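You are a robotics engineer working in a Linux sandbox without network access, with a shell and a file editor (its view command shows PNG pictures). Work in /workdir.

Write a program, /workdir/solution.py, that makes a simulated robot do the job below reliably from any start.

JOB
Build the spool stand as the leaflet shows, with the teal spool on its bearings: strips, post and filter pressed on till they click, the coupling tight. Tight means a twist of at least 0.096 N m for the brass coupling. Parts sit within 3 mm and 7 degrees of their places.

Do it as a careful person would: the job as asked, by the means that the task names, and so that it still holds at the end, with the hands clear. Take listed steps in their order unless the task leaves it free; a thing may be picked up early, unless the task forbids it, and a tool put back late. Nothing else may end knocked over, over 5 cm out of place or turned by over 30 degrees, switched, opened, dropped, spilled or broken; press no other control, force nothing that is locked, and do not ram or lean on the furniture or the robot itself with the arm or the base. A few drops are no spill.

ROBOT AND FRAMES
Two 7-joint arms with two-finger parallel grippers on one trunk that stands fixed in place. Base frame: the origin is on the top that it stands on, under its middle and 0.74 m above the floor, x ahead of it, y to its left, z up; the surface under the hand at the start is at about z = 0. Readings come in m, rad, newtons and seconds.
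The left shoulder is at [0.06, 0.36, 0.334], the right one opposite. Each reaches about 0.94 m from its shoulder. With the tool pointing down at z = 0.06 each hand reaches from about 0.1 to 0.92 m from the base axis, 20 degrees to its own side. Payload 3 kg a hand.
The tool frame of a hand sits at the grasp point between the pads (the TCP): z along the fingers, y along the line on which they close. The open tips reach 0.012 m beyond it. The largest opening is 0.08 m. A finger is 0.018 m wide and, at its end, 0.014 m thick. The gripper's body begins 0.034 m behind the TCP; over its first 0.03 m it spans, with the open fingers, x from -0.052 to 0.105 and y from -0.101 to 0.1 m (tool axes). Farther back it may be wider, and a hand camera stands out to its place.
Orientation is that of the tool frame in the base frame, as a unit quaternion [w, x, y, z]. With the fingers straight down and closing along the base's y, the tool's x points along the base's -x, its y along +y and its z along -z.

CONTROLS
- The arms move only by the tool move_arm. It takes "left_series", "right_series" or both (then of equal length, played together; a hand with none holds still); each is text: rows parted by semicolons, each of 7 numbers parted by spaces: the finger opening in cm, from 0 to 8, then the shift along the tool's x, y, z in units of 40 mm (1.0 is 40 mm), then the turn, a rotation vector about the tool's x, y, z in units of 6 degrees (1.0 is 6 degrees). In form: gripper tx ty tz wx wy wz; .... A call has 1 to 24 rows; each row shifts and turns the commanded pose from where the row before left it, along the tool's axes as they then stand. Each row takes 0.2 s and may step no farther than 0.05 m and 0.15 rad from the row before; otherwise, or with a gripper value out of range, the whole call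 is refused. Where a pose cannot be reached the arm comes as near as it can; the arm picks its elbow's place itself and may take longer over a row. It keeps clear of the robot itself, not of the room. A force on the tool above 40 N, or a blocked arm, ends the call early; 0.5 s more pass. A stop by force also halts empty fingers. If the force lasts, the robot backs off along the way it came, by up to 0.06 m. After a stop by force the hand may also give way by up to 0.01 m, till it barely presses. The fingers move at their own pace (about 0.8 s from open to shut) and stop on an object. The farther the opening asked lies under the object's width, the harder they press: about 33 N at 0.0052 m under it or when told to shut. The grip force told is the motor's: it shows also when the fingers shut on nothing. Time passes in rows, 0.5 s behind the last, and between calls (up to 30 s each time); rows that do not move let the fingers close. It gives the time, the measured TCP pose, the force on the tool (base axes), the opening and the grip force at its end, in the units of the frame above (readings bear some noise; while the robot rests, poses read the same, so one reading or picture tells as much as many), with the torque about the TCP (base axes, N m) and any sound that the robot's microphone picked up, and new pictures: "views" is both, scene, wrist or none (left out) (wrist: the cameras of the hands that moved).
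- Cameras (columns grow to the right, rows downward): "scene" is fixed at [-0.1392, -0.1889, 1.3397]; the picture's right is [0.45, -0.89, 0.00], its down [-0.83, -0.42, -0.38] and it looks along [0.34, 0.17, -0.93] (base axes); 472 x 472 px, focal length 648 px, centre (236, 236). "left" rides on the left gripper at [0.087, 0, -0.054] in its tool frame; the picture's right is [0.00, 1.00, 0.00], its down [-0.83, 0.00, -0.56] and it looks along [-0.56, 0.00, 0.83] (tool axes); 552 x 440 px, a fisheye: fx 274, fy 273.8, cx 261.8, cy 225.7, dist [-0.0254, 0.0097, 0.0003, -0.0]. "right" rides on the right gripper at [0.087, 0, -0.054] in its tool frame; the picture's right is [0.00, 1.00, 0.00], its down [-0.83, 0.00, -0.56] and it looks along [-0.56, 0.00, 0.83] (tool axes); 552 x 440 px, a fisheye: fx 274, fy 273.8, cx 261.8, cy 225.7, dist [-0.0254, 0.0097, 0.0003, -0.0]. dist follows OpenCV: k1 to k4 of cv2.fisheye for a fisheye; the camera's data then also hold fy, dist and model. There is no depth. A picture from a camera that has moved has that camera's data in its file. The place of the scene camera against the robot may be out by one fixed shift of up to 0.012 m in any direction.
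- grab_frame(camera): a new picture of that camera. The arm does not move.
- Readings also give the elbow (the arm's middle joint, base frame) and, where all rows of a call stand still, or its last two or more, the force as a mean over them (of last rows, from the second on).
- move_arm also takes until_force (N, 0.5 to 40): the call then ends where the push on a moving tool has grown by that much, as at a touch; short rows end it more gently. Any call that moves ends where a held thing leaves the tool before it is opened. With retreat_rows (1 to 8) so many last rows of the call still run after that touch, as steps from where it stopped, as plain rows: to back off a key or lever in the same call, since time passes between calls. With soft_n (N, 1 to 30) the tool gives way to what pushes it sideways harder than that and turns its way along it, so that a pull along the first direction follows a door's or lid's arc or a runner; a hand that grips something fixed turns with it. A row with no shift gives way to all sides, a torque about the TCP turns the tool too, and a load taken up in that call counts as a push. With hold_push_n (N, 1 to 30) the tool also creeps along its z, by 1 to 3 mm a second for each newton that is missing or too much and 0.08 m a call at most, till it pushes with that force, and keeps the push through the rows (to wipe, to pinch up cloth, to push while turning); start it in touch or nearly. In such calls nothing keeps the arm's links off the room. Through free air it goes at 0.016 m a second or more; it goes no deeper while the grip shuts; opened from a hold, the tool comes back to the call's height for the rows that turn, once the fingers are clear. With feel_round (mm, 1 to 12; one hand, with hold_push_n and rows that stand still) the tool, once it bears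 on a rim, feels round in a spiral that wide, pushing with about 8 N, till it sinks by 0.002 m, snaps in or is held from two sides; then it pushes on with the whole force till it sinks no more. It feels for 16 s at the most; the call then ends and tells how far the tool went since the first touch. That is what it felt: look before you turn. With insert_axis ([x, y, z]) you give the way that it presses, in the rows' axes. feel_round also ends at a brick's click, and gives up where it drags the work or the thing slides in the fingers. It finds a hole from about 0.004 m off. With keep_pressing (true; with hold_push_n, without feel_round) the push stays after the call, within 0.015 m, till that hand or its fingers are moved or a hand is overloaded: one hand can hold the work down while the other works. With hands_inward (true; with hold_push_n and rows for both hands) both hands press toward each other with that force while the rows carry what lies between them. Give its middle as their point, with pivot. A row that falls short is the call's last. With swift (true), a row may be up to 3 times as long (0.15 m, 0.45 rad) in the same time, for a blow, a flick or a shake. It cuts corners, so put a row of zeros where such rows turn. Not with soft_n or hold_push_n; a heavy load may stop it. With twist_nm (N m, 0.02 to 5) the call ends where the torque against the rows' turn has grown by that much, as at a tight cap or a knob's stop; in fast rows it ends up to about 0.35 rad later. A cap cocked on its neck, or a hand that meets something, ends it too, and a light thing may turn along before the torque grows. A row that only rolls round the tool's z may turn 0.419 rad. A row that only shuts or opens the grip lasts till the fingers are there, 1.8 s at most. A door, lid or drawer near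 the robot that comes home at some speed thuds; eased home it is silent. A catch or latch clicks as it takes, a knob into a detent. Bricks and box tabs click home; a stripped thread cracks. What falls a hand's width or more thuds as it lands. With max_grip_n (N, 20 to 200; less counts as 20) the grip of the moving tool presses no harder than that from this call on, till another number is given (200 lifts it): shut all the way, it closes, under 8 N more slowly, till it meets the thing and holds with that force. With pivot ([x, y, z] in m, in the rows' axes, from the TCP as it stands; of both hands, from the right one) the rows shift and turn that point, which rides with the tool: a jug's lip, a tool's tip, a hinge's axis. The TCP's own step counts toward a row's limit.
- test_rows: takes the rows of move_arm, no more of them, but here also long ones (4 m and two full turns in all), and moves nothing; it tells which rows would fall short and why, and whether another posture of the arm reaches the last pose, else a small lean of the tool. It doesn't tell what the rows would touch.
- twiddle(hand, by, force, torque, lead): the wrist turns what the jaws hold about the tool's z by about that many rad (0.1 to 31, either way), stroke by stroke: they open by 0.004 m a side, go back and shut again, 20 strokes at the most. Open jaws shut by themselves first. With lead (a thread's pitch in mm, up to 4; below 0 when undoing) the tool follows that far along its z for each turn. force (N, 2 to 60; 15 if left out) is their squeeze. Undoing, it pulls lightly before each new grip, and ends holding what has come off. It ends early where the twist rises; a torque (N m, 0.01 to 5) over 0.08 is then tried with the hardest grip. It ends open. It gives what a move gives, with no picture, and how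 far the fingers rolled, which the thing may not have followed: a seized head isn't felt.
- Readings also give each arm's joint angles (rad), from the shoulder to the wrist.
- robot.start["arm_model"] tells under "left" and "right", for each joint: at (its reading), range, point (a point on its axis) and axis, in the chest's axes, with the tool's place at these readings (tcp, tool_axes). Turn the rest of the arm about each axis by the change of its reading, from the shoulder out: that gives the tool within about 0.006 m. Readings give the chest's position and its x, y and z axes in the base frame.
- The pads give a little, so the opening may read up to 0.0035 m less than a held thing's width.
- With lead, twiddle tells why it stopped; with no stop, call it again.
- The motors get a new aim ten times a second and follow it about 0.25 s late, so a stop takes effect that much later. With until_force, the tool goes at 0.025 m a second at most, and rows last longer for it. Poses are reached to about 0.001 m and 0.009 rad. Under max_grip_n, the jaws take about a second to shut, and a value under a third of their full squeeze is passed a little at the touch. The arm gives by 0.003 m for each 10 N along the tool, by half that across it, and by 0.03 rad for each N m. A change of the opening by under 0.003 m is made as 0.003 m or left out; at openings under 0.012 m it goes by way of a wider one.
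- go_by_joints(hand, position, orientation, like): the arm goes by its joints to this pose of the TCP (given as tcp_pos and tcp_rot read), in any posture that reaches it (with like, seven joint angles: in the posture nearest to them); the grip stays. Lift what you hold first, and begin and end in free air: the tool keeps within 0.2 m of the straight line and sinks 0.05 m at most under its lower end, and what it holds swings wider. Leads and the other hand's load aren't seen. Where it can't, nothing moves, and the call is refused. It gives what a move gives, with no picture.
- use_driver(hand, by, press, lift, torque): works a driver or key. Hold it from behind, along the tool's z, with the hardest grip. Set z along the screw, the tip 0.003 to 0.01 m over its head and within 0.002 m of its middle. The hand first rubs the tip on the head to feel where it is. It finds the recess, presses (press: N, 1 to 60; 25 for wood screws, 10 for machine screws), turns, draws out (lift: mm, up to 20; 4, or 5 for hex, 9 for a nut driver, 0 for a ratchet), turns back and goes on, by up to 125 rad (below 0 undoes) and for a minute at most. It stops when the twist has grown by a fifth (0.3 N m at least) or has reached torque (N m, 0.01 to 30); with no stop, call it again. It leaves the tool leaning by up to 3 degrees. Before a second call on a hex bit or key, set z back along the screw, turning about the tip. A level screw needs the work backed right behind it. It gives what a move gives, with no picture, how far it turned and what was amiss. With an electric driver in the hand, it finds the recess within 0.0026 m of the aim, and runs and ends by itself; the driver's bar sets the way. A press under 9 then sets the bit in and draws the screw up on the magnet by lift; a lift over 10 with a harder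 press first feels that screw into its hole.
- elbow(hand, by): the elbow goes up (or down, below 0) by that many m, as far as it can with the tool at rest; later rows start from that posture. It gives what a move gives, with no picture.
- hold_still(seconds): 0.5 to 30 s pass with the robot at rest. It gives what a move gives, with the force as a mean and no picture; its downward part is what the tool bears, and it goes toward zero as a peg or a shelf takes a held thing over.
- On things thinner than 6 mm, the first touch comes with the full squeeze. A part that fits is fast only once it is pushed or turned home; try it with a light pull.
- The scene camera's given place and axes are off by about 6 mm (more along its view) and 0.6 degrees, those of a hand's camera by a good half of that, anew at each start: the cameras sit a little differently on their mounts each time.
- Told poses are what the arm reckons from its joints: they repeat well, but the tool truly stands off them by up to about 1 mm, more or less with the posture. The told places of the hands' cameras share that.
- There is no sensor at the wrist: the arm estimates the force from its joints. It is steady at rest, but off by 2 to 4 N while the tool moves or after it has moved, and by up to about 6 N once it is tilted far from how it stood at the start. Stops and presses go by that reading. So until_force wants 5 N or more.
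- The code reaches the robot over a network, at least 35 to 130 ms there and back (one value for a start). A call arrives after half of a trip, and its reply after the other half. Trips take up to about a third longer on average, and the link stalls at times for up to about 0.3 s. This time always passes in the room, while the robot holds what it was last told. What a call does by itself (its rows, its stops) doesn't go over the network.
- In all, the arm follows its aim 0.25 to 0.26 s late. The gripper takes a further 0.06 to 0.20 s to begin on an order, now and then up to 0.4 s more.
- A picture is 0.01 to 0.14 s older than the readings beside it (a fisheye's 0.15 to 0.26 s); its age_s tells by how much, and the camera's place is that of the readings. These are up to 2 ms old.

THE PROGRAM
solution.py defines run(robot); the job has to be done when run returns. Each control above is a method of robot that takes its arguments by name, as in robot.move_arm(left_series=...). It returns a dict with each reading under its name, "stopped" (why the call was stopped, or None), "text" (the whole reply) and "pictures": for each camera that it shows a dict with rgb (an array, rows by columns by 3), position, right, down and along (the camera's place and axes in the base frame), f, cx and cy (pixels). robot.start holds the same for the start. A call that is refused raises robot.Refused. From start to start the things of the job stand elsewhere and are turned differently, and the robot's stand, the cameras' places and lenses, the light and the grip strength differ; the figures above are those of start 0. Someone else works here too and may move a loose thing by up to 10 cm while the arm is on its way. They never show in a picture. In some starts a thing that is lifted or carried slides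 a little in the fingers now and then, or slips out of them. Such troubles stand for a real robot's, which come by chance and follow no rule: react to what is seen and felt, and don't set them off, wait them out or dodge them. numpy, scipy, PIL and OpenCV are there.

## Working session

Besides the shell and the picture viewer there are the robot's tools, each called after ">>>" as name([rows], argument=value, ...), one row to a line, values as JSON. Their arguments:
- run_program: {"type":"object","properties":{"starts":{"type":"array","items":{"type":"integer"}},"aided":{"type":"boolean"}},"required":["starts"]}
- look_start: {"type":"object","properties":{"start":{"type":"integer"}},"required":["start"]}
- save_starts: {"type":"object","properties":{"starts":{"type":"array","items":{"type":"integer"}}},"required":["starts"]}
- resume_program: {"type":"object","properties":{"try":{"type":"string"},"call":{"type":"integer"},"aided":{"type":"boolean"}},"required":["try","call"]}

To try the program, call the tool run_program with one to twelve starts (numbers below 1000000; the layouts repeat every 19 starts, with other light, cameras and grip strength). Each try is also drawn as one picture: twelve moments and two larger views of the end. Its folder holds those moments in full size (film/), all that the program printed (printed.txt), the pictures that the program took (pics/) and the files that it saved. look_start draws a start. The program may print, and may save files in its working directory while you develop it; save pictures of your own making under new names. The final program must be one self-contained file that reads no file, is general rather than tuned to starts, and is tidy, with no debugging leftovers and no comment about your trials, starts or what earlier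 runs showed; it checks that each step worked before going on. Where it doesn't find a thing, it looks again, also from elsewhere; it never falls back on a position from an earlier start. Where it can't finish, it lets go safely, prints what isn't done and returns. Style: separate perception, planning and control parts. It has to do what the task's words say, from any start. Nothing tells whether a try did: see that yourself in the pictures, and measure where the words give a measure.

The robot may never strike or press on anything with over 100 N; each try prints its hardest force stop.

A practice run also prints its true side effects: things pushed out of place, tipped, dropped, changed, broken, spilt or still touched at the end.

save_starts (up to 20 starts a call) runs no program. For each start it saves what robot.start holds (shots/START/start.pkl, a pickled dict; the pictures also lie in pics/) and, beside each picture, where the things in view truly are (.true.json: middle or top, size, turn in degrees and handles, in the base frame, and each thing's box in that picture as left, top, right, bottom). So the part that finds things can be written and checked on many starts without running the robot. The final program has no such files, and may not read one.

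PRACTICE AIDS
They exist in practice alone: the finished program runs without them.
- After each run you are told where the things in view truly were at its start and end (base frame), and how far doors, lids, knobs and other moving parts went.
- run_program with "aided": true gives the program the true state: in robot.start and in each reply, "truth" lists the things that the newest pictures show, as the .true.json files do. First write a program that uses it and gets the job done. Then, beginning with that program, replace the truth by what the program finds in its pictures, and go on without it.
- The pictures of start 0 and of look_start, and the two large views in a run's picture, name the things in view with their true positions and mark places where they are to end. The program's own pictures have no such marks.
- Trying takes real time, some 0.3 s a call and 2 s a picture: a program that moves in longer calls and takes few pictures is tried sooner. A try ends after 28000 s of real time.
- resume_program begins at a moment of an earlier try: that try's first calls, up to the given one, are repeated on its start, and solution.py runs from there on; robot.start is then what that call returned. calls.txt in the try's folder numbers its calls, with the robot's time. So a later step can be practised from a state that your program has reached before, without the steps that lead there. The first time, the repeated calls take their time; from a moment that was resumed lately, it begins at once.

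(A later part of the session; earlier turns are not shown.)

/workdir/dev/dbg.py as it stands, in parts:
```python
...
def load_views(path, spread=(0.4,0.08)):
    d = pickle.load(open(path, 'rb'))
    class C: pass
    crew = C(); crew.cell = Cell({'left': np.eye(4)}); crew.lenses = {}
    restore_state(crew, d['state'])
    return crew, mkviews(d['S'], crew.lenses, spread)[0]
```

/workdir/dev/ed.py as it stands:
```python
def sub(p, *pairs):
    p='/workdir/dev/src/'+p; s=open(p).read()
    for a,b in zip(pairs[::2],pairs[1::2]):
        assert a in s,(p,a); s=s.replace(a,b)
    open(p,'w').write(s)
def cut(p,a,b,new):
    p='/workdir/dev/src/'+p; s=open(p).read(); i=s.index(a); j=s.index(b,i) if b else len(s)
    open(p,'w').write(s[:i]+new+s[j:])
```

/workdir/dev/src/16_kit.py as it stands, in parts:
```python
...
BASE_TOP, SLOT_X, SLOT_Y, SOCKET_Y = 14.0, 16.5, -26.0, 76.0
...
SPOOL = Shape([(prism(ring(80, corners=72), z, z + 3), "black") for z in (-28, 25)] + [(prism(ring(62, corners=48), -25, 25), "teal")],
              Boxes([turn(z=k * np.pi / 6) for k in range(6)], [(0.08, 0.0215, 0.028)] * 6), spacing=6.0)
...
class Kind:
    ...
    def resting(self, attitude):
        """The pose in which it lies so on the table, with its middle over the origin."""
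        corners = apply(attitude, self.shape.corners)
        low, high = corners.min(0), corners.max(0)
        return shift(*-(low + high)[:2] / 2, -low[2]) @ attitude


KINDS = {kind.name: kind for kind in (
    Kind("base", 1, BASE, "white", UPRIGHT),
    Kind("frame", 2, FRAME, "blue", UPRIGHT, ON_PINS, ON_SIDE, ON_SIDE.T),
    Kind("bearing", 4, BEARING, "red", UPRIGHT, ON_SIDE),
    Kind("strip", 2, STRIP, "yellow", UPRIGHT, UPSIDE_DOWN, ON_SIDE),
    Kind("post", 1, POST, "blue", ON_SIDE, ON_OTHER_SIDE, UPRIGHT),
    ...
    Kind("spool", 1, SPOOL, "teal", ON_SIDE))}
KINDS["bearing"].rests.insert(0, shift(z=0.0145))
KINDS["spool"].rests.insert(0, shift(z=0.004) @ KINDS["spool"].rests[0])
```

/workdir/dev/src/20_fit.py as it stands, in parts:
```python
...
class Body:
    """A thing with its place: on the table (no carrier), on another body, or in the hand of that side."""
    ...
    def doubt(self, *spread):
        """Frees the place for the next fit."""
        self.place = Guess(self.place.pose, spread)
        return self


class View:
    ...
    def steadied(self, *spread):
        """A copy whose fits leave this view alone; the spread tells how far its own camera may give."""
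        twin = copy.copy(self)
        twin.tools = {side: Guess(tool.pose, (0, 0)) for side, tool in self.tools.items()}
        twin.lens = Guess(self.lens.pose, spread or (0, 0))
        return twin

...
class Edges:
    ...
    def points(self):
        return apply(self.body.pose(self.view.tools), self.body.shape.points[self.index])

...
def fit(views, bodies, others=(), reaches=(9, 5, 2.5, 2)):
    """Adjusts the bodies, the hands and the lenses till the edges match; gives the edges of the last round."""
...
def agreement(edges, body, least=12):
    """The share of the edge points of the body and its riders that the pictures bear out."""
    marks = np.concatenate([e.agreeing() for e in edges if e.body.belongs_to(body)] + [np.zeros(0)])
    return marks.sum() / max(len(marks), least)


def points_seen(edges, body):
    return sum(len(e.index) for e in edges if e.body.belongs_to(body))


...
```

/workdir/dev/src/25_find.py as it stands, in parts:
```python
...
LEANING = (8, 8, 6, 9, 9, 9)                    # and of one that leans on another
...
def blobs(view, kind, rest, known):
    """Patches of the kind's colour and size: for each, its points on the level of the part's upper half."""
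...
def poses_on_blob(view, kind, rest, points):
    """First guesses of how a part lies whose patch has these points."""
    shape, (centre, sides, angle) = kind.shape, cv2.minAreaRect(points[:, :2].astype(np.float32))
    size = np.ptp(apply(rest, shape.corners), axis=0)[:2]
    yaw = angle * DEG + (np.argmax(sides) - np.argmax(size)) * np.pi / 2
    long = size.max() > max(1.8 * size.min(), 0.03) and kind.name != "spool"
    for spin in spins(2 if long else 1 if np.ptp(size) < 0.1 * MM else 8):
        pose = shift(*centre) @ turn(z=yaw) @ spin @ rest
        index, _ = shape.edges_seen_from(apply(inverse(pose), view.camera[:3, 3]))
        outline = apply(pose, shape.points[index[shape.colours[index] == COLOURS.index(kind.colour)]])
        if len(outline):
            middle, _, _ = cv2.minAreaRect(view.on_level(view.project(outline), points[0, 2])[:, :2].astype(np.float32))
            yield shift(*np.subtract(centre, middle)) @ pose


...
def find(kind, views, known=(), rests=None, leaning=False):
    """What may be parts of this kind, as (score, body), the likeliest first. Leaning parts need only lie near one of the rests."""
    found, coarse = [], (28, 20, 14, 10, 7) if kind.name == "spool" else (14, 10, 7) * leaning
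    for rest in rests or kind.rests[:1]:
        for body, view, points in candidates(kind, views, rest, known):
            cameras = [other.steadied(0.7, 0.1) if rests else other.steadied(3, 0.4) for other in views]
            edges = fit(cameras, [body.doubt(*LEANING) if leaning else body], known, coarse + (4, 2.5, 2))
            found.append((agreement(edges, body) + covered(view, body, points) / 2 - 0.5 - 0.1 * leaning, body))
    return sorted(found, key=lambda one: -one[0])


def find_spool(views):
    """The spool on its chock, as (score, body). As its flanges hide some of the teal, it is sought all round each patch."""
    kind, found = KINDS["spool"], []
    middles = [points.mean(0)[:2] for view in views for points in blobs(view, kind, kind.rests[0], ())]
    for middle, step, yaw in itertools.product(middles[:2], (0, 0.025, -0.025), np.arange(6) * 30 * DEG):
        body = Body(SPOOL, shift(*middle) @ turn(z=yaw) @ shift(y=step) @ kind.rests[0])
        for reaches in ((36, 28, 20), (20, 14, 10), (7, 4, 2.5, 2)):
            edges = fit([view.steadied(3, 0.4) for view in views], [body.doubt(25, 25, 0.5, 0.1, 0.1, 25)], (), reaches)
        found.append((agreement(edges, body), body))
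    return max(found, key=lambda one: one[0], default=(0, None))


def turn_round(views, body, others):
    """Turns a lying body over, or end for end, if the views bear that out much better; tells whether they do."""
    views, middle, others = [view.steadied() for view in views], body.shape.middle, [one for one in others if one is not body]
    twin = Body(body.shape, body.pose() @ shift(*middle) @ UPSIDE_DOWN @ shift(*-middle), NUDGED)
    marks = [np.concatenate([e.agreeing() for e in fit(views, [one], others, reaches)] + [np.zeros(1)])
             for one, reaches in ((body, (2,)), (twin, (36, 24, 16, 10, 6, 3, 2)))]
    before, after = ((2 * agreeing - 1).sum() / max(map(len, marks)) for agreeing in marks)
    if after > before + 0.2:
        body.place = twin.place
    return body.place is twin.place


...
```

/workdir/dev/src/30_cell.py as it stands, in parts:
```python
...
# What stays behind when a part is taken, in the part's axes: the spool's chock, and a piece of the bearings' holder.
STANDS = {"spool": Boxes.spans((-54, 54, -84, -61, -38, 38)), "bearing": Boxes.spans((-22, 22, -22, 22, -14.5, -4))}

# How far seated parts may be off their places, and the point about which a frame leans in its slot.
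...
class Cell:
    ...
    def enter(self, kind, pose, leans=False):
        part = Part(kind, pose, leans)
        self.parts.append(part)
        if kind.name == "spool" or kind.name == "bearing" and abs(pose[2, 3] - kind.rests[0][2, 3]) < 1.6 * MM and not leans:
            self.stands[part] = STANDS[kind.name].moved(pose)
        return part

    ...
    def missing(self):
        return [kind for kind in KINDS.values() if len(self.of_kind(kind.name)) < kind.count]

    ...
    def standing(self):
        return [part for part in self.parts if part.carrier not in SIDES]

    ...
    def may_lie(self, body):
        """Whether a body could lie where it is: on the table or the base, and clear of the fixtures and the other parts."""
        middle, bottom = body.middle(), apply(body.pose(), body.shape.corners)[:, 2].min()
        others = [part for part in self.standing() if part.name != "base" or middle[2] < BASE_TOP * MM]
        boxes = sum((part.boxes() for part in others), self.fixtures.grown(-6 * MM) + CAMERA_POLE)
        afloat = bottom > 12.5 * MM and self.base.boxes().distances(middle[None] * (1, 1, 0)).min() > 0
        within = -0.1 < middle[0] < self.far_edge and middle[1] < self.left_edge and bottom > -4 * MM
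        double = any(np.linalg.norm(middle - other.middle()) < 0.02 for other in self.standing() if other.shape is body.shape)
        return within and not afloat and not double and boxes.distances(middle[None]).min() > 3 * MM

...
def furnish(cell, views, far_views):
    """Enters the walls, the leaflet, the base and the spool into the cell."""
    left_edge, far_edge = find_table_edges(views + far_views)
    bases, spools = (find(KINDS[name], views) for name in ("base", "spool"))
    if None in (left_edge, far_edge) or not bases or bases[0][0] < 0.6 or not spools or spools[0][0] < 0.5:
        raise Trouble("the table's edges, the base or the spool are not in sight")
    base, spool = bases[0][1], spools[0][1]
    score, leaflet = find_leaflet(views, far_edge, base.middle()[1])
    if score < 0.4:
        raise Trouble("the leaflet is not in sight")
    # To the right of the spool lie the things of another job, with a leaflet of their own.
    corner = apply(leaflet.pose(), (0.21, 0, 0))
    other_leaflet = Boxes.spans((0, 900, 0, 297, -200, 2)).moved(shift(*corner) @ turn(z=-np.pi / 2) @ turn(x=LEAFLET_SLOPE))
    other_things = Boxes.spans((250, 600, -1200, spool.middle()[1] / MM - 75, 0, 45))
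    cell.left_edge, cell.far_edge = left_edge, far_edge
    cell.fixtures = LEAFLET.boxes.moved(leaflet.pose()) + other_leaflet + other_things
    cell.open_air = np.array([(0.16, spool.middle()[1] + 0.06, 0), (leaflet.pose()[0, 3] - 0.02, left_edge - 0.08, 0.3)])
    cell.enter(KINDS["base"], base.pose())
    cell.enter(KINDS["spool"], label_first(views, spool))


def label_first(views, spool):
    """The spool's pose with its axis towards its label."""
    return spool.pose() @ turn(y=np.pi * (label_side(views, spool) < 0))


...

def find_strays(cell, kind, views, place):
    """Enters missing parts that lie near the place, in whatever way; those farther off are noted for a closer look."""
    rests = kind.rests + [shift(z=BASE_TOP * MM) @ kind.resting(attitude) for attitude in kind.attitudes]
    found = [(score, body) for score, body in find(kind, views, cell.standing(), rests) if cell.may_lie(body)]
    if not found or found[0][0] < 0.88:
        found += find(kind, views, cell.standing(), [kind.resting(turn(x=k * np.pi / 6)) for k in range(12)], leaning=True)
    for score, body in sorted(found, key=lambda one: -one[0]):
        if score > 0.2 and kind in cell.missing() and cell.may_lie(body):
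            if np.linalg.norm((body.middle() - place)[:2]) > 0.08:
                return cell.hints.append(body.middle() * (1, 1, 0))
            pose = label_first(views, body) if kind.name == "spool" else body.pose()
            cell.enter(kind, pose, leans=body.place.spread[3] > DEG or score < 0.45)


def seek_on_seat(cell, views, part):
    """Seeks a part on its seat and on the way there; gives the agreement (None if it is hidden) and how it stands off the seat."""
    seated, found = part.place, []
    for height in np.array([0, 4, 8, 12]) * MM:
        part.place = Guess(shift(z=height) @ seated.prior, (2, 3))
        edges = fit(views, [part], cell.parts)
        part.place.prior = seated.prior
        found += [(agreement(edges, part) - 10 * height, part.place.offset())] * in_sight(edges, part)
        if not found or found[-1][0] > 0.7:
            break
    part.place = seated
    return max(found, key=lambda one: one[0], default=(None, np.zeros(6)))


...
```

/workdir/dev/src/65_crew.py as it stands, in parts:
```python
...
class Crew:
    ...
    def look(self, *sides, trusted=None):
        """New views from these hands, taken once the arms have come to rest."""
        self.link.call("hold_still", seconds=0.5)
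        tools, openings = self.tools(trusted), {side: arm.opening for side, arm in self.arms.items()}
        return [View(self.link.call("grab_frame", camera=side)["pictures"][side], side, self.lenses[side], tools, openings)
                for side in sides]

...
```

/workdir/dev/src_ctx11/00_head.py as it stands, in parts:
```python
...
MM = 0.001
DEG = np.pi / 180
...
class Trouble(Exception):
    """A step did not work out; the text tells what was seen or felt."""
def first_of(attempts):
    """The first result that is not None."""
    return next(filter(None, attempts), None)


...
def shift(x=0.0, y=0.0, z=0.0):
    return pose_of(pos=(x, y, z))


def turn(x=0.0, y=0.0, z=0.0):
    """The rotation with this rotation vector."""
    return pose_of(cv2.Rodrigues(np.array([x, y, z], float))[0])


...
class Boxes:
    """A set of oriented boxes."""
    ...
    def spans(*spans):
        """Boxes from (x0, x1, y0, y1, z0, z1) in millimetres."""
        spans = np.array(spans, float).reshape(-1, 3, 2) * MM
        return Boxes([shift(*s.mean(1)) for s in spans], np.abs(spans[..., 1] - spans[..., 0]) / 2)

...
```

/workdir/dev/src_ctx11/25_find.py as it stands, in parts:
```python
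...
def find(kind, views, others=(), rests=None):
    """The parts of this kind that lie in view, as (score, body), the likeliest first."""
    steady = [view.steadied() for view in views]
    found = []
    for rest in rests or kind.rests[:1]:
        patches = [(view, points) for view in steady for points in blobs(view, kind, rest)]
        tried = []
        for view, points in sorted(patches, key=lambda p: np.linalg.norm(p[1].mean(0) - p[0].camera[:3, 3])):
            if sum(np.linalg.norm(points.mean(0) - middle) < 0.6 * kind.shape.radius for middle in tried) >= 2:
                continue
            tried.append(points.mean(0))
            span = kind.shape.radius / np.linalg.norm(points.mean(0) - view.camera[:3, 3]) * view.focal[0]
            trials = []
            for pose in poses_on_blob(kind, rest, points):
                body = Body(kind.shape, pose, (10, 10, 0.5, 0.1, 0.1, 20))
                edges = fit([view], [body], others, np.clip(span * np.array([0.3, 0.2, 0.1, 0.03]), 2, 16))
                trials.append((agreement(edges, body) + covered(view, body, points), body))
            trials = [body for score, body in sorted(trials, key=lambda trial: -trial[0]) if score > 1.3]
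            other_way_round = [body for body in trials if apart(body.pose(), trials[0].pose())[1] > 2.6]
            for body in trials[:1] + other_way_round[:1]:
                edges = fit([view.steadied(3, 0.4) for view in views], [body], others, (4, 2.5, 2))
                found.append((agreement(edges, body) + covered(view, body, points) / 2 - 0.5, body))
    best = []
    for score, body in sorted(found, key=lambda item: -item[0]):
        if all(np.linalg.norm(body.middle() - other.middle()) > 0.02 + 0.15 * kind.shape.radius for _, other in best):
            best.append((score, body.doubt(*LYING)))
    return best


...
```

```bash
cd /workdir && export OMP_NUM_THREADS=1 OPENBLAS_NUM_THREADS=1; python3 - <<'E'
exec(open('/workdir/dev/ed.py').read())
cut('25_find.py','def find_spool(','def turn_round(','''def find_spool(views, rest):
    """The spool that stands so, as (score, body). As its flanges hide some of the teal, it is sought all round each patch."""
    middles = [points.mean(0)[:2] for view in views for points in blobs(view, KINDS["spool"], rest, ())]
    found = []
    for middle, step, yaw in itertools.product(middles[:2], (0, 0.025, -0.025), np.arange(6) * 30 * DEG):
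        body = Body(SPOOL, shift(*middle) @ turn(z=yaw) @ shift(y=step) @ rest)
        for reaches in ((36, 28, 20), (20, 14, 10), (7, 4, 2.5, 2)):
            edges = fit([view.steadied(3, 0.4) for view in views], [body.doubt(25, 25, 0.5, 0.1, 0.1, 25)], (), reaches)
        found.append((agreement(edges, body), body))
    return max(found, key=lambda one: one[0], default=(0, None))


''')
sub('25_find.py',' and kind.name != "spool"\n','\n',
'''    found, coarse = [], (28, 20, 14, 10, 7) if kind.name == "spool" else (14, 10, 7) * leaning
''','''    found = []
''','known, coarse + (4, 2.5, 2))','known, (14, 10, 7) * leaning + (4, 2.5, 2))')
sub('30_cell.py','''    bases, spools = (find(KINDS[name], views) for name in ("base", "spool"))
    if None in (left_edge, far_edge) or not bases or bases[0][0] < 0.6 or not spools or spools[0][0] < 0.5:
        raise Trouble("the table's edges, the base or the spool are not in sight")
    base, spool = bases[0][1], spools[0][1]
''','''    base_score, base = first_of(find(KINDS["base"], views)) or (0, None)
    spool_score, spool = find_spool(views, KINDS["spool"].rests[0])
    if None in (left_edge, far_edge) or base_score < 0.6 or spool_score < 0.5:
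        raise Trouble("the table's edges, the base or the spool are not in sight")
''')
cut('30_cell.py','def find_strays(','def seek_on_seat(','''def strays(cell, kind, views):
    """What may be parts of this kind that lie in whatever way, on the table or on the base, as (score, body)."""
    if kind.name == "spool":
        return [find_spool(views, rest) for rest in kind.rests]
    rests = kind.rests + [shift(z=BASE_TOP * MM) @ kind.resting(attitude) for attitude in kind.attitudes]
    found = [(score, body) for score, body in find(kind, views, cell.standing(), rests) if cell.may_lie(body)]
    if not found or found[0][0] < 0.88:
        found += find(kind, views, cell.standing(), [kind.resting(turn(x=k * np.pi / 6)) for k in range(12)], leaning=True)
    return found


def find_strays(cell, kind, views, place):
    """Enters the missing parts that lie near the place; those farther off are noted for a closer look."""
    for score, body in sorted(strays(cell, kind, views), key=lambda one: -one[0]):
        if score > (0.5 if kind.name == "spool" else 0.2) and kind in cell.missing() and cell.may_lie(body):
            if np.linalg.norm((body.middle() - place)[:2]) > 0.08:
                return cell.hints.append(body.middle() * (1, 1, 0))
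            pose = label_first(views, body) if kind.name == "spool" else body.pose()
            cell.enter(kind, pose, leans=body.place.spread[3] > DEG or score < 0.45)


''')
sub('30_cell.py','''"bearing": Boxes.spans((-22, 22, -22, 22, -14.5, -4))}''','''
          "bearing": Boxes.spans((-22, 22, -22, 22, -14.5, -10.5), (-6.5, 6.5, -6.5, 6.5, -14.5, 2))}''',
'''-38, 38)), \n''','''-38, 38)),\n''',
'''        double = any(np.linalg.norm(middle - other.middle()) < 0.02 for other in self.standing() if other.shape is body.shape)
''','''        nearest = min(1.3 * body.shape.radius, 0.02)
        double = any(np.linalg.norm(middle - other.middle()) < nearest for other in self.standing() if other.shape is body.shape)
''')
sub('16_kit.py','''KINDS["bearing"].rests.insert(0, shift(z=0.0145))
KINDS["spool"].rests.insert(0, shift(z=0.004) @ KINDS["spool"].rests[0])
''','''KINDS["bearing"].rests[:0] = shift(z=0.0145), shift(z=0.0075)                   # on a peg of the holder, and on its plate
KINDS["spool"].rests.insert(0, shift(z=0.004) @ KINDS["spool"].rests[0])        # on its chock
''')
E
cat > /tmp/t.py <<'E'
exec(open('dev/load.py').read())
kind=KINDS['bearing']
for n in sys.argv[1:]:
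    crew,V=load_views(glob.glob(f'runs/078_start36/rev_{n}_*.pkl')[0]); cell=crew.cell
    for p in cell.parts[:]:
        if p.spread is LEANING: cell.parts.remove(p)
    V=[v.steadied(0.7,0.1) for v in V]
    rests = kind.rests + [shift(z=BASE_TOP * MM) @ kind.resting(attitude) for attitude in kind.attitudes]
    A=find(kind,V,cell.standing(),rests); B=find(kind, V, cell.standing(), [kind.resting(turn(x=k * np.pi / 6)) for k in range(12)], leaning=True)
    f=lambda L:' '.join(f"{s:.2f}{(b.middle()/MM).round().astype(int)}{b.pose()[:3,2].round(1)} n{points_seen(fit(V,[b],cell.standing(),(2,)),b)}\n     " for s,b in [x for x in L if cell.may_lie(x[1])][:4])
    print(n,'|',f(A),'|',f(B),flush=True)
E
python3 /tmp/t.py 0364 0574
```

```text
0364 | 0.43[330 215  11][0.8 0.6 0. ] n61
      0.43[330 215  11][-0.8 -0.6 -0. ] n61
      | 0.50[332 215  15][ 0.6  0.8 -0.1] n60
      0.50[332 215  15][-0.6 -0.8  0.1] n60
      0.50[332 215  15][-0.6 -0.8  0.1] n60
      0.50[332 215  15][ 0.6  0.8 -0.1] n60
     
0574 | 0.86[332 215   8][0. 0. 1.] n118
      0.72[331 216   4][-0. -0.  1.] n111
      0.41[332 213  14][-0. -0.  1.] n124
      | 0.77[332 215   7][0. 0. 1.] n117
      0.77[332 215   7][-0. -0. -1.] n117
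      0.69[331 215   7][-0.2 -0.1 -1. ] n119
      0.69[331 215   7][0.2 0.1 1. ] n119
     
```

```bash
cd /workdir; wc -l dev/src/*; cat dev/src/25_find.py; cat dev/src/30_cell.py
```

```text
   172 dev/src/00_head.py
    27 dev/src/10_hand.py
    87 dev/src/15_shapes.py
    73 dev/src/16_kit.py
   281 dev/src/20_fit.py
   159 dev/src/25_find.py
   265 dev/src/30_cell.py
   459 dev/src/40_kin.py
   159 dev/src/45_grasps.py
   387 dev/src/50_plans.py
   128 dev/src/60_arm.py
    92 dev/src/65_crew.py
    86 dev/src/68_survey.py
   235 dev/src/70_skills.py
   292 dev/src/75_fitting.py
    89 dev/src/80_task.py
  2991 total
# ======================================================================================
# Perception: finding things
# ======================================================================================

LYING = (6, 6, 0.5, 0.1, 0.1, 8)                # the spread of a thing on the table
RESTING = (0.7, 0.7, 0.4, 0.05, 0.05, 0.4)      # of one that has just been seen from nearly the same place
NUDGED = (15, 15, 0.5, 0.1, 0.1, 10)            # of one that has been pushed
LEANING = (8, 8, 6, 9, 9, 9)                    # and of one that leans on another


def patches(view, colour, known):
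    """The pixels of each patch of that colour, without those of the known bodies that have it."""
    taken = np.zeros(view.size[::-1], np.uint8)
    for body in known:
        points = apply(body.pose(view.tools), body.shape.points)
        if colour in [COLOURS[index] for index in body.shape.piece_colours if index >= 0] and view.shows(points).any():
            cv2.fillConvexPoly(taken, cv2.convexHull(view.project(points).round().astype(np.int32)), 1)
    for mask in view.masks(colour):
        mask = mask & ~cv2.dilate(taken, np.ones((5, 5)))
        _, labels, stats, _ = cv2.connectedComponentsWithStats(cv2.morphologyEx(mask, cv2.MORPH_CLOSE, np.ones((3, 3))))
        for label in np.nonzero(stats[1:, cv2.CC_STAT_AREA] >= 20)[0] + 1:
            x, y, width, depth, area = stats[label]
            yield np.argwhere(labels[y:y + depth, x:x + width] == label)[::1 + area // 600, ::-1] + (x, y)


def blobs(view, kind, rest, known):
    """Patches of the kind's colour and size: for each, its points on the level of the part's upper half."""
    corners = apply(rest, kind.shape.corners)
    size = np.ptp(corners, axis=0)
    height = corners[:, 2].min() + 0.7 * size[2]
    for pixels in patches(view, kind.colour, known):
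        points = view.on_level(pixels, height)
        if np.linalg.norm(points.mean(0)[:2] - view.camera[:2, 3]) < 1.3 * (view.camera[2, 3] - height):
            _, sides, _ = cv2.minAreaRect(points[:, :2].astype(np.float32))
            slack = 0.6 * size[2] + 6 * MM
            if all(0.55 * wanted < seen < 1.15 * wanted + slack for seen, wanted in zip(sorted(sides), sorted(size[:2]))):
                yield points


def covered(view, body, points):
    """The share of the points that lie, as the camera sees them, on the body."""
    local = inverse(body.pose(view.tools))
    return np.isfinite(body.shape.hits(apply(local, view.camera[:3, 3]), apply(local, points)).min(1)).mean()


def poses_on_blob(view, kind, rest, points):
    """First guesses of how a part lies whose patch has these points."""
    shape, (centre, sides, angle) = kind.shape, cv2.minAreaRect(points[:, :2].astype(np.float32))
    size = np.ptp(apply(rest, shape.corners), axis=0)[:2]
    yaw = angle * DEG + (np.argmax(sides) - np.argmax(size)) * np.pi / 2
    long = size.max() > max(1.8 * size.min(), 0.03)
    for spin in spins(2 if long else 1 if np.ptp(size) < 0.1 * MM else 8):
        pose = shift(*centre) @ turn(z=yaw) @ spin @ rest
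        index, _ = shape.edges_seen_from(apply(inverse(pose), view.camera[:3, 3]))
        outline = apply(pose, shape.points[index[shape.colours[index] == COLOURS.index(kind.colour)]])
        if len(outline):
            middle, _, _ = cv2.minAreaRect(view.on_level(view.project(outline), points[0, 2])[:, :2].astype(np.float32))
            yield shift(*np.subtract(centre, middle)) @ pose


def candidates(kind, views, rest, known):
    """Bodies that lie so and match a patch in one view, each with that view and the patch's points."""
    seen = [(view, points) for view in map(View.steadied, views) for points in blobs(view, kind, rest, known)]
    tried = []
    for view, points in sorted(seen, key=lambda one: np.linalg.norm(one[1].mean(0) - one[0].camera[:3, 3])):
        if sum(np.linalg.norm(points.mean(0) - middle) < 0.6 * kind.shape.radius for middle in tried) >= 2:
            continue
        tried.append(points.mean(0))
        span = kind.shape.radius / np.linalg.norm(points.mean(0) - view.camera[:3, 3]) * view.focal[0]
        trials = []
        for pose in poses_on_blob(view, kind, rest, points):
            body = Body(kind.shape, pose, (10, 10, 0.5, 0.1, 0.1, 20))
            edges = fit([view], [body], known, np.clip(span * np.array([0.3, 0.2, 0.1, 0.03]), 2, 16))
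            trials.append((agreement(edges, body) + covered(view, body, points), body))
        trials = [body for score, body in sorted(trials, key=lambda trial: -trial[0]) if score > 1.15]
        other_way_round = [body for body in trials if apart(body.pose(), trials[0].pose())[1] > 2.6]
        yield from ((body, view, points) for body in trials[:1] + other_way_round[:1])


def find(kind, views, known=(), rests=None, leaning=False):
    """What may be parts of this kind, as (score, body), the likeliest first. Leaning parts need only lie near one of the rests."""
    found = []
    for rest in rests or kind.rests[:1]:
        for body, view, points in candidates(kind, views, rest, known):
            cameras = [other.steadied(0.7, 0.1) if rests else other.steadied(3, 0.4) for other in views]
            edges = fit(cameras, [body.doubt(*LEANING) if leaning else body], known, (14, 10, 7) * leaning + (4, 2.5, 2))
            found.append((agreement(edges, body) + covered(view, body, points) / 2 - 0.5 - 0.1 * leaning, body))
    return sorted(found, key=lambda one: -one[0])


def find_spool(views, rest):
    """The spool that stands so, as (score, body). As its flanges hide some of the teal, it is sought all round each patch."""
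    middles = [points.mean(0)[:2] for view in views for points in blobs(view, KINDS["spool"], rest, ())]
    found = []
    for middle, step, yaw in itertools.product(middles[:2], (0, 0.025, -0.025), np.arange(6) * 30 * DEG):
        body = Body(SPOOL, shift(*middle) @ turn(z=yaw) @ shift(y=step) @ rest)
        for reaches in ((36, 28, 20), (20, 14, 10), (7, 4, 2.5, 2)):
            edges = fit([view.steadied(3, 0.4) for view in views], [body.doubt(25, 25, 0.5, 0.1, 0.1, 25)], (), reaches)
        found.append((agreement(edges, body), body))
    return max(found, key=lambda one: one[0], default=(0, None))


def turn_round(views, body, others):
    """Turns a lying body over, or end for end, if the views bear that out much better; tells whether they do."""
    views, middle, others = [view.steadied() for view in views], body.shape.middle, [one for one in others if one is not body]
    twin = Body(body.shape, body.pose() @ shift(*middle) @ UPSIDE_DOWN @ shift(*-middle), NUDGED)
    marks = [np.concatenate([e.agreeing() for e in fit(views, [one], others, reaches)] + [np.zeros(1)])
             for one, reaches in ((body, (2,)), (twin, (36, 24, 16, 10, 6, 3, 2)))]
    before, after = ((2 * agreeing - 1).sum() / max(map(len, marks)) for agreeing in marks)
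    if after > before + 0.2:
        body.place = twin.place
    return body.place is twin.place


def label_side(views, spool):
    """Whether the spool's label is on the face towards which its axis points (1) or on the other (-1)."""
    best, side = 0, 1
    for view, face in itertools.product(views, (1, -1)):
        points = apply(spool.pose(), layers(ring(36), 28 * face, ring(44), 28 * face, ring(52), 28 * face) * MM)
        facing = face * unit(view.camera[:3, 3] - spool.middle()) @ spool.pose()[:3, 2] * view.shows(points).mean() ** 4
        if facing > best:
            bright = view.sample(view.brightness, view.project(points)[None]) > 0.6
            best, side = facing, face if bright.mean() > 0.06 else -face
    return side


def find_table_edges(views):
    """The y of the table's left edge and the x of its far edge, from the orange band; None where it is not seen."""
    points = []
    for view in views:
        mask = view.masks("orange")[0].astype(np.uint8)
        thin = mask & ~cv2.dilate(cv2.morphologyEx(mask, cv2.MORPH_OPEN, np.ones((9, 9))), np.ones((5, 5)))
        points.append(view.on_level(np.argwhere(thin)[:, ::-1], 0)[:, :2])
    points = np.vstack(points)
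    edges = []
    for axis, least in ((1, 0.42), (0, 0.6)):
        kept = points[(points[:, axis] > least) & (np.abs(points) < 1.3).all(1)]
        places = np.arange(least, 1.3, 0.004)
        lengths = [len(np.unique((kept[np.abs(kept[:, axis] - place) < 0.008, 1 - axis] / 0.01).round())) for place in places]
        near = kept[np.abs(kept[:, axis] - places[np.argmax(lengths)]) < 0.012, axis]
        edges.append(np.median(near) if max(lengths) >= 12 else None)
    return edges


def find_leaflet(views, far_edge, beside):
    """The leaning leaflet that stands before the far edge, within 0.25 m of that y; as (score, body)."""
    attitude = turn(z=-np.pi / 2) @ turn(x=LEAFLET_SLOPE)
    places = np.array([(x, y, 0) for x in far_edge - np.arange(0.17, 0.28, 0.006) for y in beside + np.arange(-0.25, 0.25, 0.008)])
    low = LEAFLET.points[:, 1] < 0.15
    points = apply(attitude, LEAFLET.points[low]) + places[:, None]
    outward = 0.008 * LEAFLET.others[low] @ attitude[:3, :3].T
    scores = np.zeros(len(places))
    for view in views:
        inner, outer = (view.sample(view.key("white") + 2 * view.key("brass"), view.project(points + s * outward)) for s in (-1, 1))
        scores += (np.clip(inner - outer, -0.2, 0.4) * view.shows(points.reshape(-1, 3)).reshape(inner.shape)).sum(1)
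    body = Body(LEAFLET, shift(*places[np.argmax(scores)]) @ attitude, (10, 10, 0.5, 0.1, 0.1, 4))
    return agreement(fit([view.steadied(2, 0.3) for view in views], [body], (), (10, 6, 4, 2)), body), body


# ======================================================================================
# What is known of the room and the things in it
# ======================================================================================

TABLE = Boxes.spans((-400, 1200, -1500, 1500, -100, 0))
CAMERA_POLE = Boxes.spans((-60, 48, -48, 48, 0, 70), (-150, 55, -45, 45, 70, 130), (-250, 20, -120, 45, 130, 1300))
AIR = np.array([(0.03, -1, 0), (1, 1, 0.58)])           # two corners of the space in which the hands move

# What stays behind when a part is taken, in the part's axes: the spool's chock, and a piece of the bearings' holder.
STANDS = {"spool": Boxes.spans((-54, 54, -84, -61, -38, 38)),
          "bearing": Boxes.spans((-22, 22, -22, 22, -14.5, -10.5), (-6.5, 6.5, -6.5, 6.5, -14.5, 2))}

# How far seated parts may be off their places, and the point about which a frame leans in its slot.
PLAY = {"frame": (0.2, 0.25, 0.2, 0.25, 1.5, 0.3), "bearing": (0.1, 0.1, 1.5, 1, 1, 0), "post": (0.2, 0.3),
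        "coupling": (0.2, 0.2, 0.6, 0.3, 0.3, 8)}
FRAME_FOOT = np.array([0, -30, PLATE / 2]) * MM


class Part(Body):
    """A body of the kit; while a hand holds it, with its grasp, and with the pick and the pose that it was taken from."""

    def __init__(self, kind, pose, leans=False):
        self.kind, self.name, self.grasp, self.origin = kind, kind.name, None, None
        self.spread = LEANING if leans else LYING       # of its place while it lies about
        super().__init__(kind.shape, pose, self.spread)

    def hand_to(self, carrier, pose, *spread):
        self.carrier, self.place = carrier, Guess(pose, spread)

    def boxes(self):
        return self.shape.boxes.moved(self.pose())


class Cell:
    """The fixed obstacles and the parts."""

    def __init__(self, hands):
        """Till the survey has told more, only the air between and above the hands counts as free."""
        self.left_edge = max(hands["left"][1, 3] + 0.125, 0.49)
        self.far_edge = max(hand[0, 3] for hand in hands.values()) + 0.07
        self.fixtures = Boxes.spans((100, 1200, -1500, 1500, 0, 190))
        self.stands = {}        # the chock and the holder, by the parts that were found on them
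        self.open_air = AIR     # the space low over the open table, in which parts are carried
        self.parts = []
        self.fitted = {}        # the part of each step that is on its seat
        self.done = set()       # the steps whose part is also fast, as far as it has to be
        self.hints = []         # places near which lost parts may be
        self.workplace = None   # the pose of the base that was last found good for the work

    @property
    def base(self):
        return self.of_kind("base")[0]

    def with_parts(self, parts):
        """A cell like this one with only those parts in it."""
        twin = copy.copy(self)
        twin.parts, twin.fitted = parts, {step: part for step, part in self.fitted.items() if part in parts}
        return twin

    def movables(self):
        """The parts that may be moved out of the way."""
        return [part for part in self.lying() if part not in self.stands]

    def enter(self, kind, pose, leans=False):
        part = Part(kind, pose, leans)
        self.parts.append(part)
        if kind.name == "spool" or kind.name == "bearing" and abs(pose[2, 3] - kind.rests[0][2, 3]) < 1.6 * MM and not leans:
            self.stands[part] = STANDS[kind.name].moved(pose)
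        return part

    def seat(self, part, seat, spin=UPRIGHT):
        pivot = FRAME_FOOT * (part.name == "frame")
        part.carrier, part.place = seat.carrier, Guess(seat.pose @ spin, PLAY.get(part.name, (0, 0)), pivot)
        self.fitted[seat.step] = part

    def lose(self, part, near):
        """Forgets a part that is not where it was thought to be, and all that sat on it."""
        for other in [other for other in self.parts if other.carrier is part]:
            self.lose(other, near)
        self.parts.remove(part)
        if not part.origin:
            self.stands.pop(part, None)
        self.fitted = {step: other for step, other in self.fitted.items() if other is not part}
        self.done &= set(self.fitted)
        self.hints.append(np.array([near[0], near[1], 0]))

    def next_step(self):
        return next((step for step in STEPS if step not in self.done), None)

    def missing(self):
        return [kind for kind in KINDS.values() if len(self.of_kind(kind.name)) < kind.count]

    def of_kind(self, name):
        return [part for part in self.parts if part.name == name]

    def held_by(self, side):
        return next((part for part in self.parts if part.carrier == side), None)

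    def carried(self):
        return self.held_by("left") or self.held_by("right")

    def lying(self, *names):
        """The parts on the table: all but the base, or those with these names."""
        return [part for part in self.parts if part.carrier is None and (part.name in names if names else part.name != "base")]

    def standing(self):
        return [part for part in self.parts if part.carrier not in SIDES]

    def landmarks(self):
        """The parts that are fast on the base and tell its place well."""
        return [part for step, part in self.fitted.items() if step in self.done and part.name in ("frame", "bearing", "post")]

    def rails(self):
        """The frames in the base with what sits on them."""
        return [part for part in self.fitted.values() if part.name in ("frame", "bearing", "strip")]

    def room(self):
        walls = Boxes.spans((-400, 1200, self.left_edge / MM + 5, 2000, 0, 1500), (self.far_edge / MM + 5, 2000, -1500, 1500, 0, 1500))
        return sum(self.stands.values(), CAMERA_POLE + walls + self.fixtures)

    def obstacles(self, without=(), table=TABLE):
        return sum((part.boxes() for part in self.standing() if part not in without), table + self.room())

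    def may_lie(self, body):
        """Whether a body could lie where it is: on the table or the base, and clear of the fixtures and the other parts."""
        middle, bottom = body.middle(), apply(body.pose(), body.shape.corners)[:, 2].min()
        others = [part for part in self.standing() if part.name != "base" or middle[2] < BASE_TOP * MM]
        boxes = sum((part.boxes() for part in others), self.fixtures.grown(-6 * MM) + CAMERA_POLE)
        afloat = bottom > 12.5 * MM and self.base.boxes().distances(middle[None] * (1, 1, 0)).min() > 0
        within = -0.1 < middle[0] < self.far_edge and middle[1] < self.left_edge and bottom > -4 * MM
        nearest = min(1.3 * body.shape.radius, 0.02)
        double = any(np.linalg.norm(middle - other.middle()) < nearest for other in self.standing() if other.shape is body.shape)
        return within and not afloat and not double and boxes.distances(middle[None]).min() > 3 * MM

    def may_have_gone(self, part):
        """Whether a part is loose, or sits on the stand without being fast or held by another."""
        steps = {one: step for step, one in self.fitted.items()}
        if part not in steps or steps[part] not in self.done:
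            return part.name != "base"
        follower = {"frame": ("bearing", *steps[part][1:], 1), "bearing": ("strip", *steps[part][1:2])}.get(part.name)
        return bool(follower) and follower not in self.fitted


def furnish(cell, views, far_views):
    """Enters the walls, the leaflet, the base and the spool into the cell."""
    left_edge, far_edge = find_table_edges(views + far_views)
    base_score, base = first_of(find(KINDS["base"], views)) or (0, None)
    spool_score, spool = find_spool(views, KINDS["spool"].rests[0])
    if None in (left_edge, far_edge) or base_score < 0.6 or spool_score < 0.5:
        raise Trouble("the table's edges, the base or the spool are not in sight")
    score, leaflet = find_leaflet(views, far_edge, base.middle()[1])
    if score < 0.4:
        raise Trouble("the leaflet is not in sight")
    # To the right of the spool lie the things of another job, with a leaflet of their own.
    corner = apply(leaflet.pose(), (0.21, 0, 0))
    other_leaflet = Boxes.spans((0, 900, 0, 297, -200, 2)).moved(shift(*corner) @ turn(z=-np.pi / 2) @ turn(x=LEAFLET_SLOPE))
    other_things = Boxes.spans((250, 600, -1200, spool.middle()[1] / MM - 75, 0, 45))
    cell.left_edge, cell.far_edge = left_edge, far_edge
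    cell.fixtures = LEAFLET.boxes.moved(leaflet.pose()) + other_leaflet + other_things
    cell.open_air = np.array([(0.16, spool.middle()[1] + 0.06, 0), (leaflet.pose()[0, 3] - 0.02, left_edge - 0.08, 0.3)])
    cell.enter(KINDS["base"], base.pose())
    cell.enter(KINDS["spool"], label_first(views, spool))


def label_first(views, spool):
    """The spool's pose with its axis towards its label."""
    return spool.pose() @ turn(y=np.pi * (label_side(views, spool) < 0))


def find_loose(cell, kind, views):
    """Enters the missing parts of this kind that the views show lying in their usual way."""
    for score, body in find(kind, views, cell.standing()):
        if score > 0.3 and kind in cell.missing() and cell.may_lie(body):
            cell.enter(kind, body.pose())


def strays(cell, kind, views):
    """What may be parts of this kind that lie in whatever way, on the table or on the base, as (score, body)."""
    if kind.name == "spool":
        return [find_spool(views, rest) for rest in kind.rests]
    rests = kind.rests + [shift(z=BASE_TOP * MM) @ kind.resting(attitude) for attitude in kind.attitudes]
    found = [(score, body) for score, body in find(kind, views, cell.standing(), rests) if cell.may_lie(body)]
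    if not found or found[0][0] < 0.88:
        found += find(kind, views, cell.standing(), [kind.resting(turn(x=k * np.pi / 6)) for k in range(12)], leaning=True)
    return found


def find_strays(cell, kind, views, place):
    """Enters the missing parts that lie near the place; those farther off are noted for a closer look."""
    for score, body in sorted(strays(cell, kind, views), key=lambda one: -one[0]):
        if score > (0.5 if kind.name == "spool" else 0.2) and kind in cell.missing() and cell.may_lie(body):
            if np.linalg.norm((body.middle() - place)[:2]) > 0.08:
                return cell.hints.append(body.middle() * (1, 1, 0))
            pose = label_first(views, body) if kind.name == "spool" else body.pose()
            cell.enter(kind, pose, leans=body.place.spread[3] > DEG or score < 0.45)


def seek_on_seat(cell, views, part):
    """Seeks a part on its seat and on the way there; gives the agreement (None if it is hidden) and how it stands off the seat."""
    seated, found = part.place, []
    for height in np.array([0, 4, 8, 12]) * MM:
        part.place = Guess(shift(z=height) @ seated.prior, (2, 3))
        edges = fit(views, [part], cell.parts)
        part.place.prior = seated.prior
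        found += [(agreement(edges, part) - 10 * height, part.place.offset())] * in_sight(edges, part)
        if not found or found[-1][0] > 0.7:
            break
    part.place = seated
    return max(found, key=lambda one: one[0], default=(None, np.zeros(6)))


def find_on_seat(cell, seat, views):
    """Enters a part that is missing, or was taken to lie just there, if the views show it on its seat; tells whether they do."""
    kind = KINDS[seat.name]
    mistaken = [part for part in cell.lying(kind.name) if np.linalg.norm(part.middle() - apply(seat.at(), kind.shape.middle)) < 0.012]
    if not mistaken and kind not in cell.missing():
        return False
    trial = cell.with_parts([part for part in cell.parts if part not in mistaken] + [Part(kind, UPRIGHT)])
    trial.seat(trial.parts[-1], seat)
    if (seek_on_seat(trial, views, trial.parts[-1])[0] or 0) > 0.6:
        cell.parts, cell.fitted = trial.parts, trial.fitted
    return seat.step in cell.fitted


def follow_base(cell, views):
    """Corrects the base's place; tells whether the views bear it out."""
    base, group, known = cell.base, [cell.base, *cell.landmarks()], cell.base.pose()

    def match(pose):
        base.hand_to(None, pose, *LYING)
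        return agreement(track(views, group, cell.parts, {base: NUDGED}), base, 100), base.pose()

    matches = [match(known)]
    if matches[0][0] < 0.65:
        matches += [match(body.pose()) for _, body in find(KINDS["base"], views)[:2]]
    score, pose = max(matches, key=lambda one: one[0])
    base.hand_to(None, pose if score > 0.5 else known, *LYING)
    return score > 0.55


def has_gone(cell, part, views):
    if part.carrier:
        score, _ = seek_on_seat(cell, views, part)
        return score is not None and score < 0.2
    edges = fit(views, [part.doubt(*part.spread)], cell.parts, (5, 3, 2))
    return in_sight(edges, part, 24) and agreement(edges, part) < 0.45


def revise(cell, views, place):
    """Brings the cell up to date by views of a place: where the base is, which parts are gone, and which turn up."""
    def near(part, distance):
        return part in cell.parts and np.linalg.norm((part.middle() - place)[:2]) < distance

    views = [view.steadied(0.7, 0.1) for view in views]
    stand_seen = near(cell.base, 0.1) and follow_base(cell, views)
    for part in cell.standing():
        if near(part, 0.13) and (stand_seen or not part.carrier) and cell.may_have_gone(part) and has_gone(cell, part, views):
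            cell.lose(part, part.middle())
    for step in STEPS if stand_seen else ():
        if step not in cell.fitted and not find_on_seat(cell, seat_of(cell, step), views):
            break
    for kind in cell.missing():
        find_strays(cell, kind, views, place)
```

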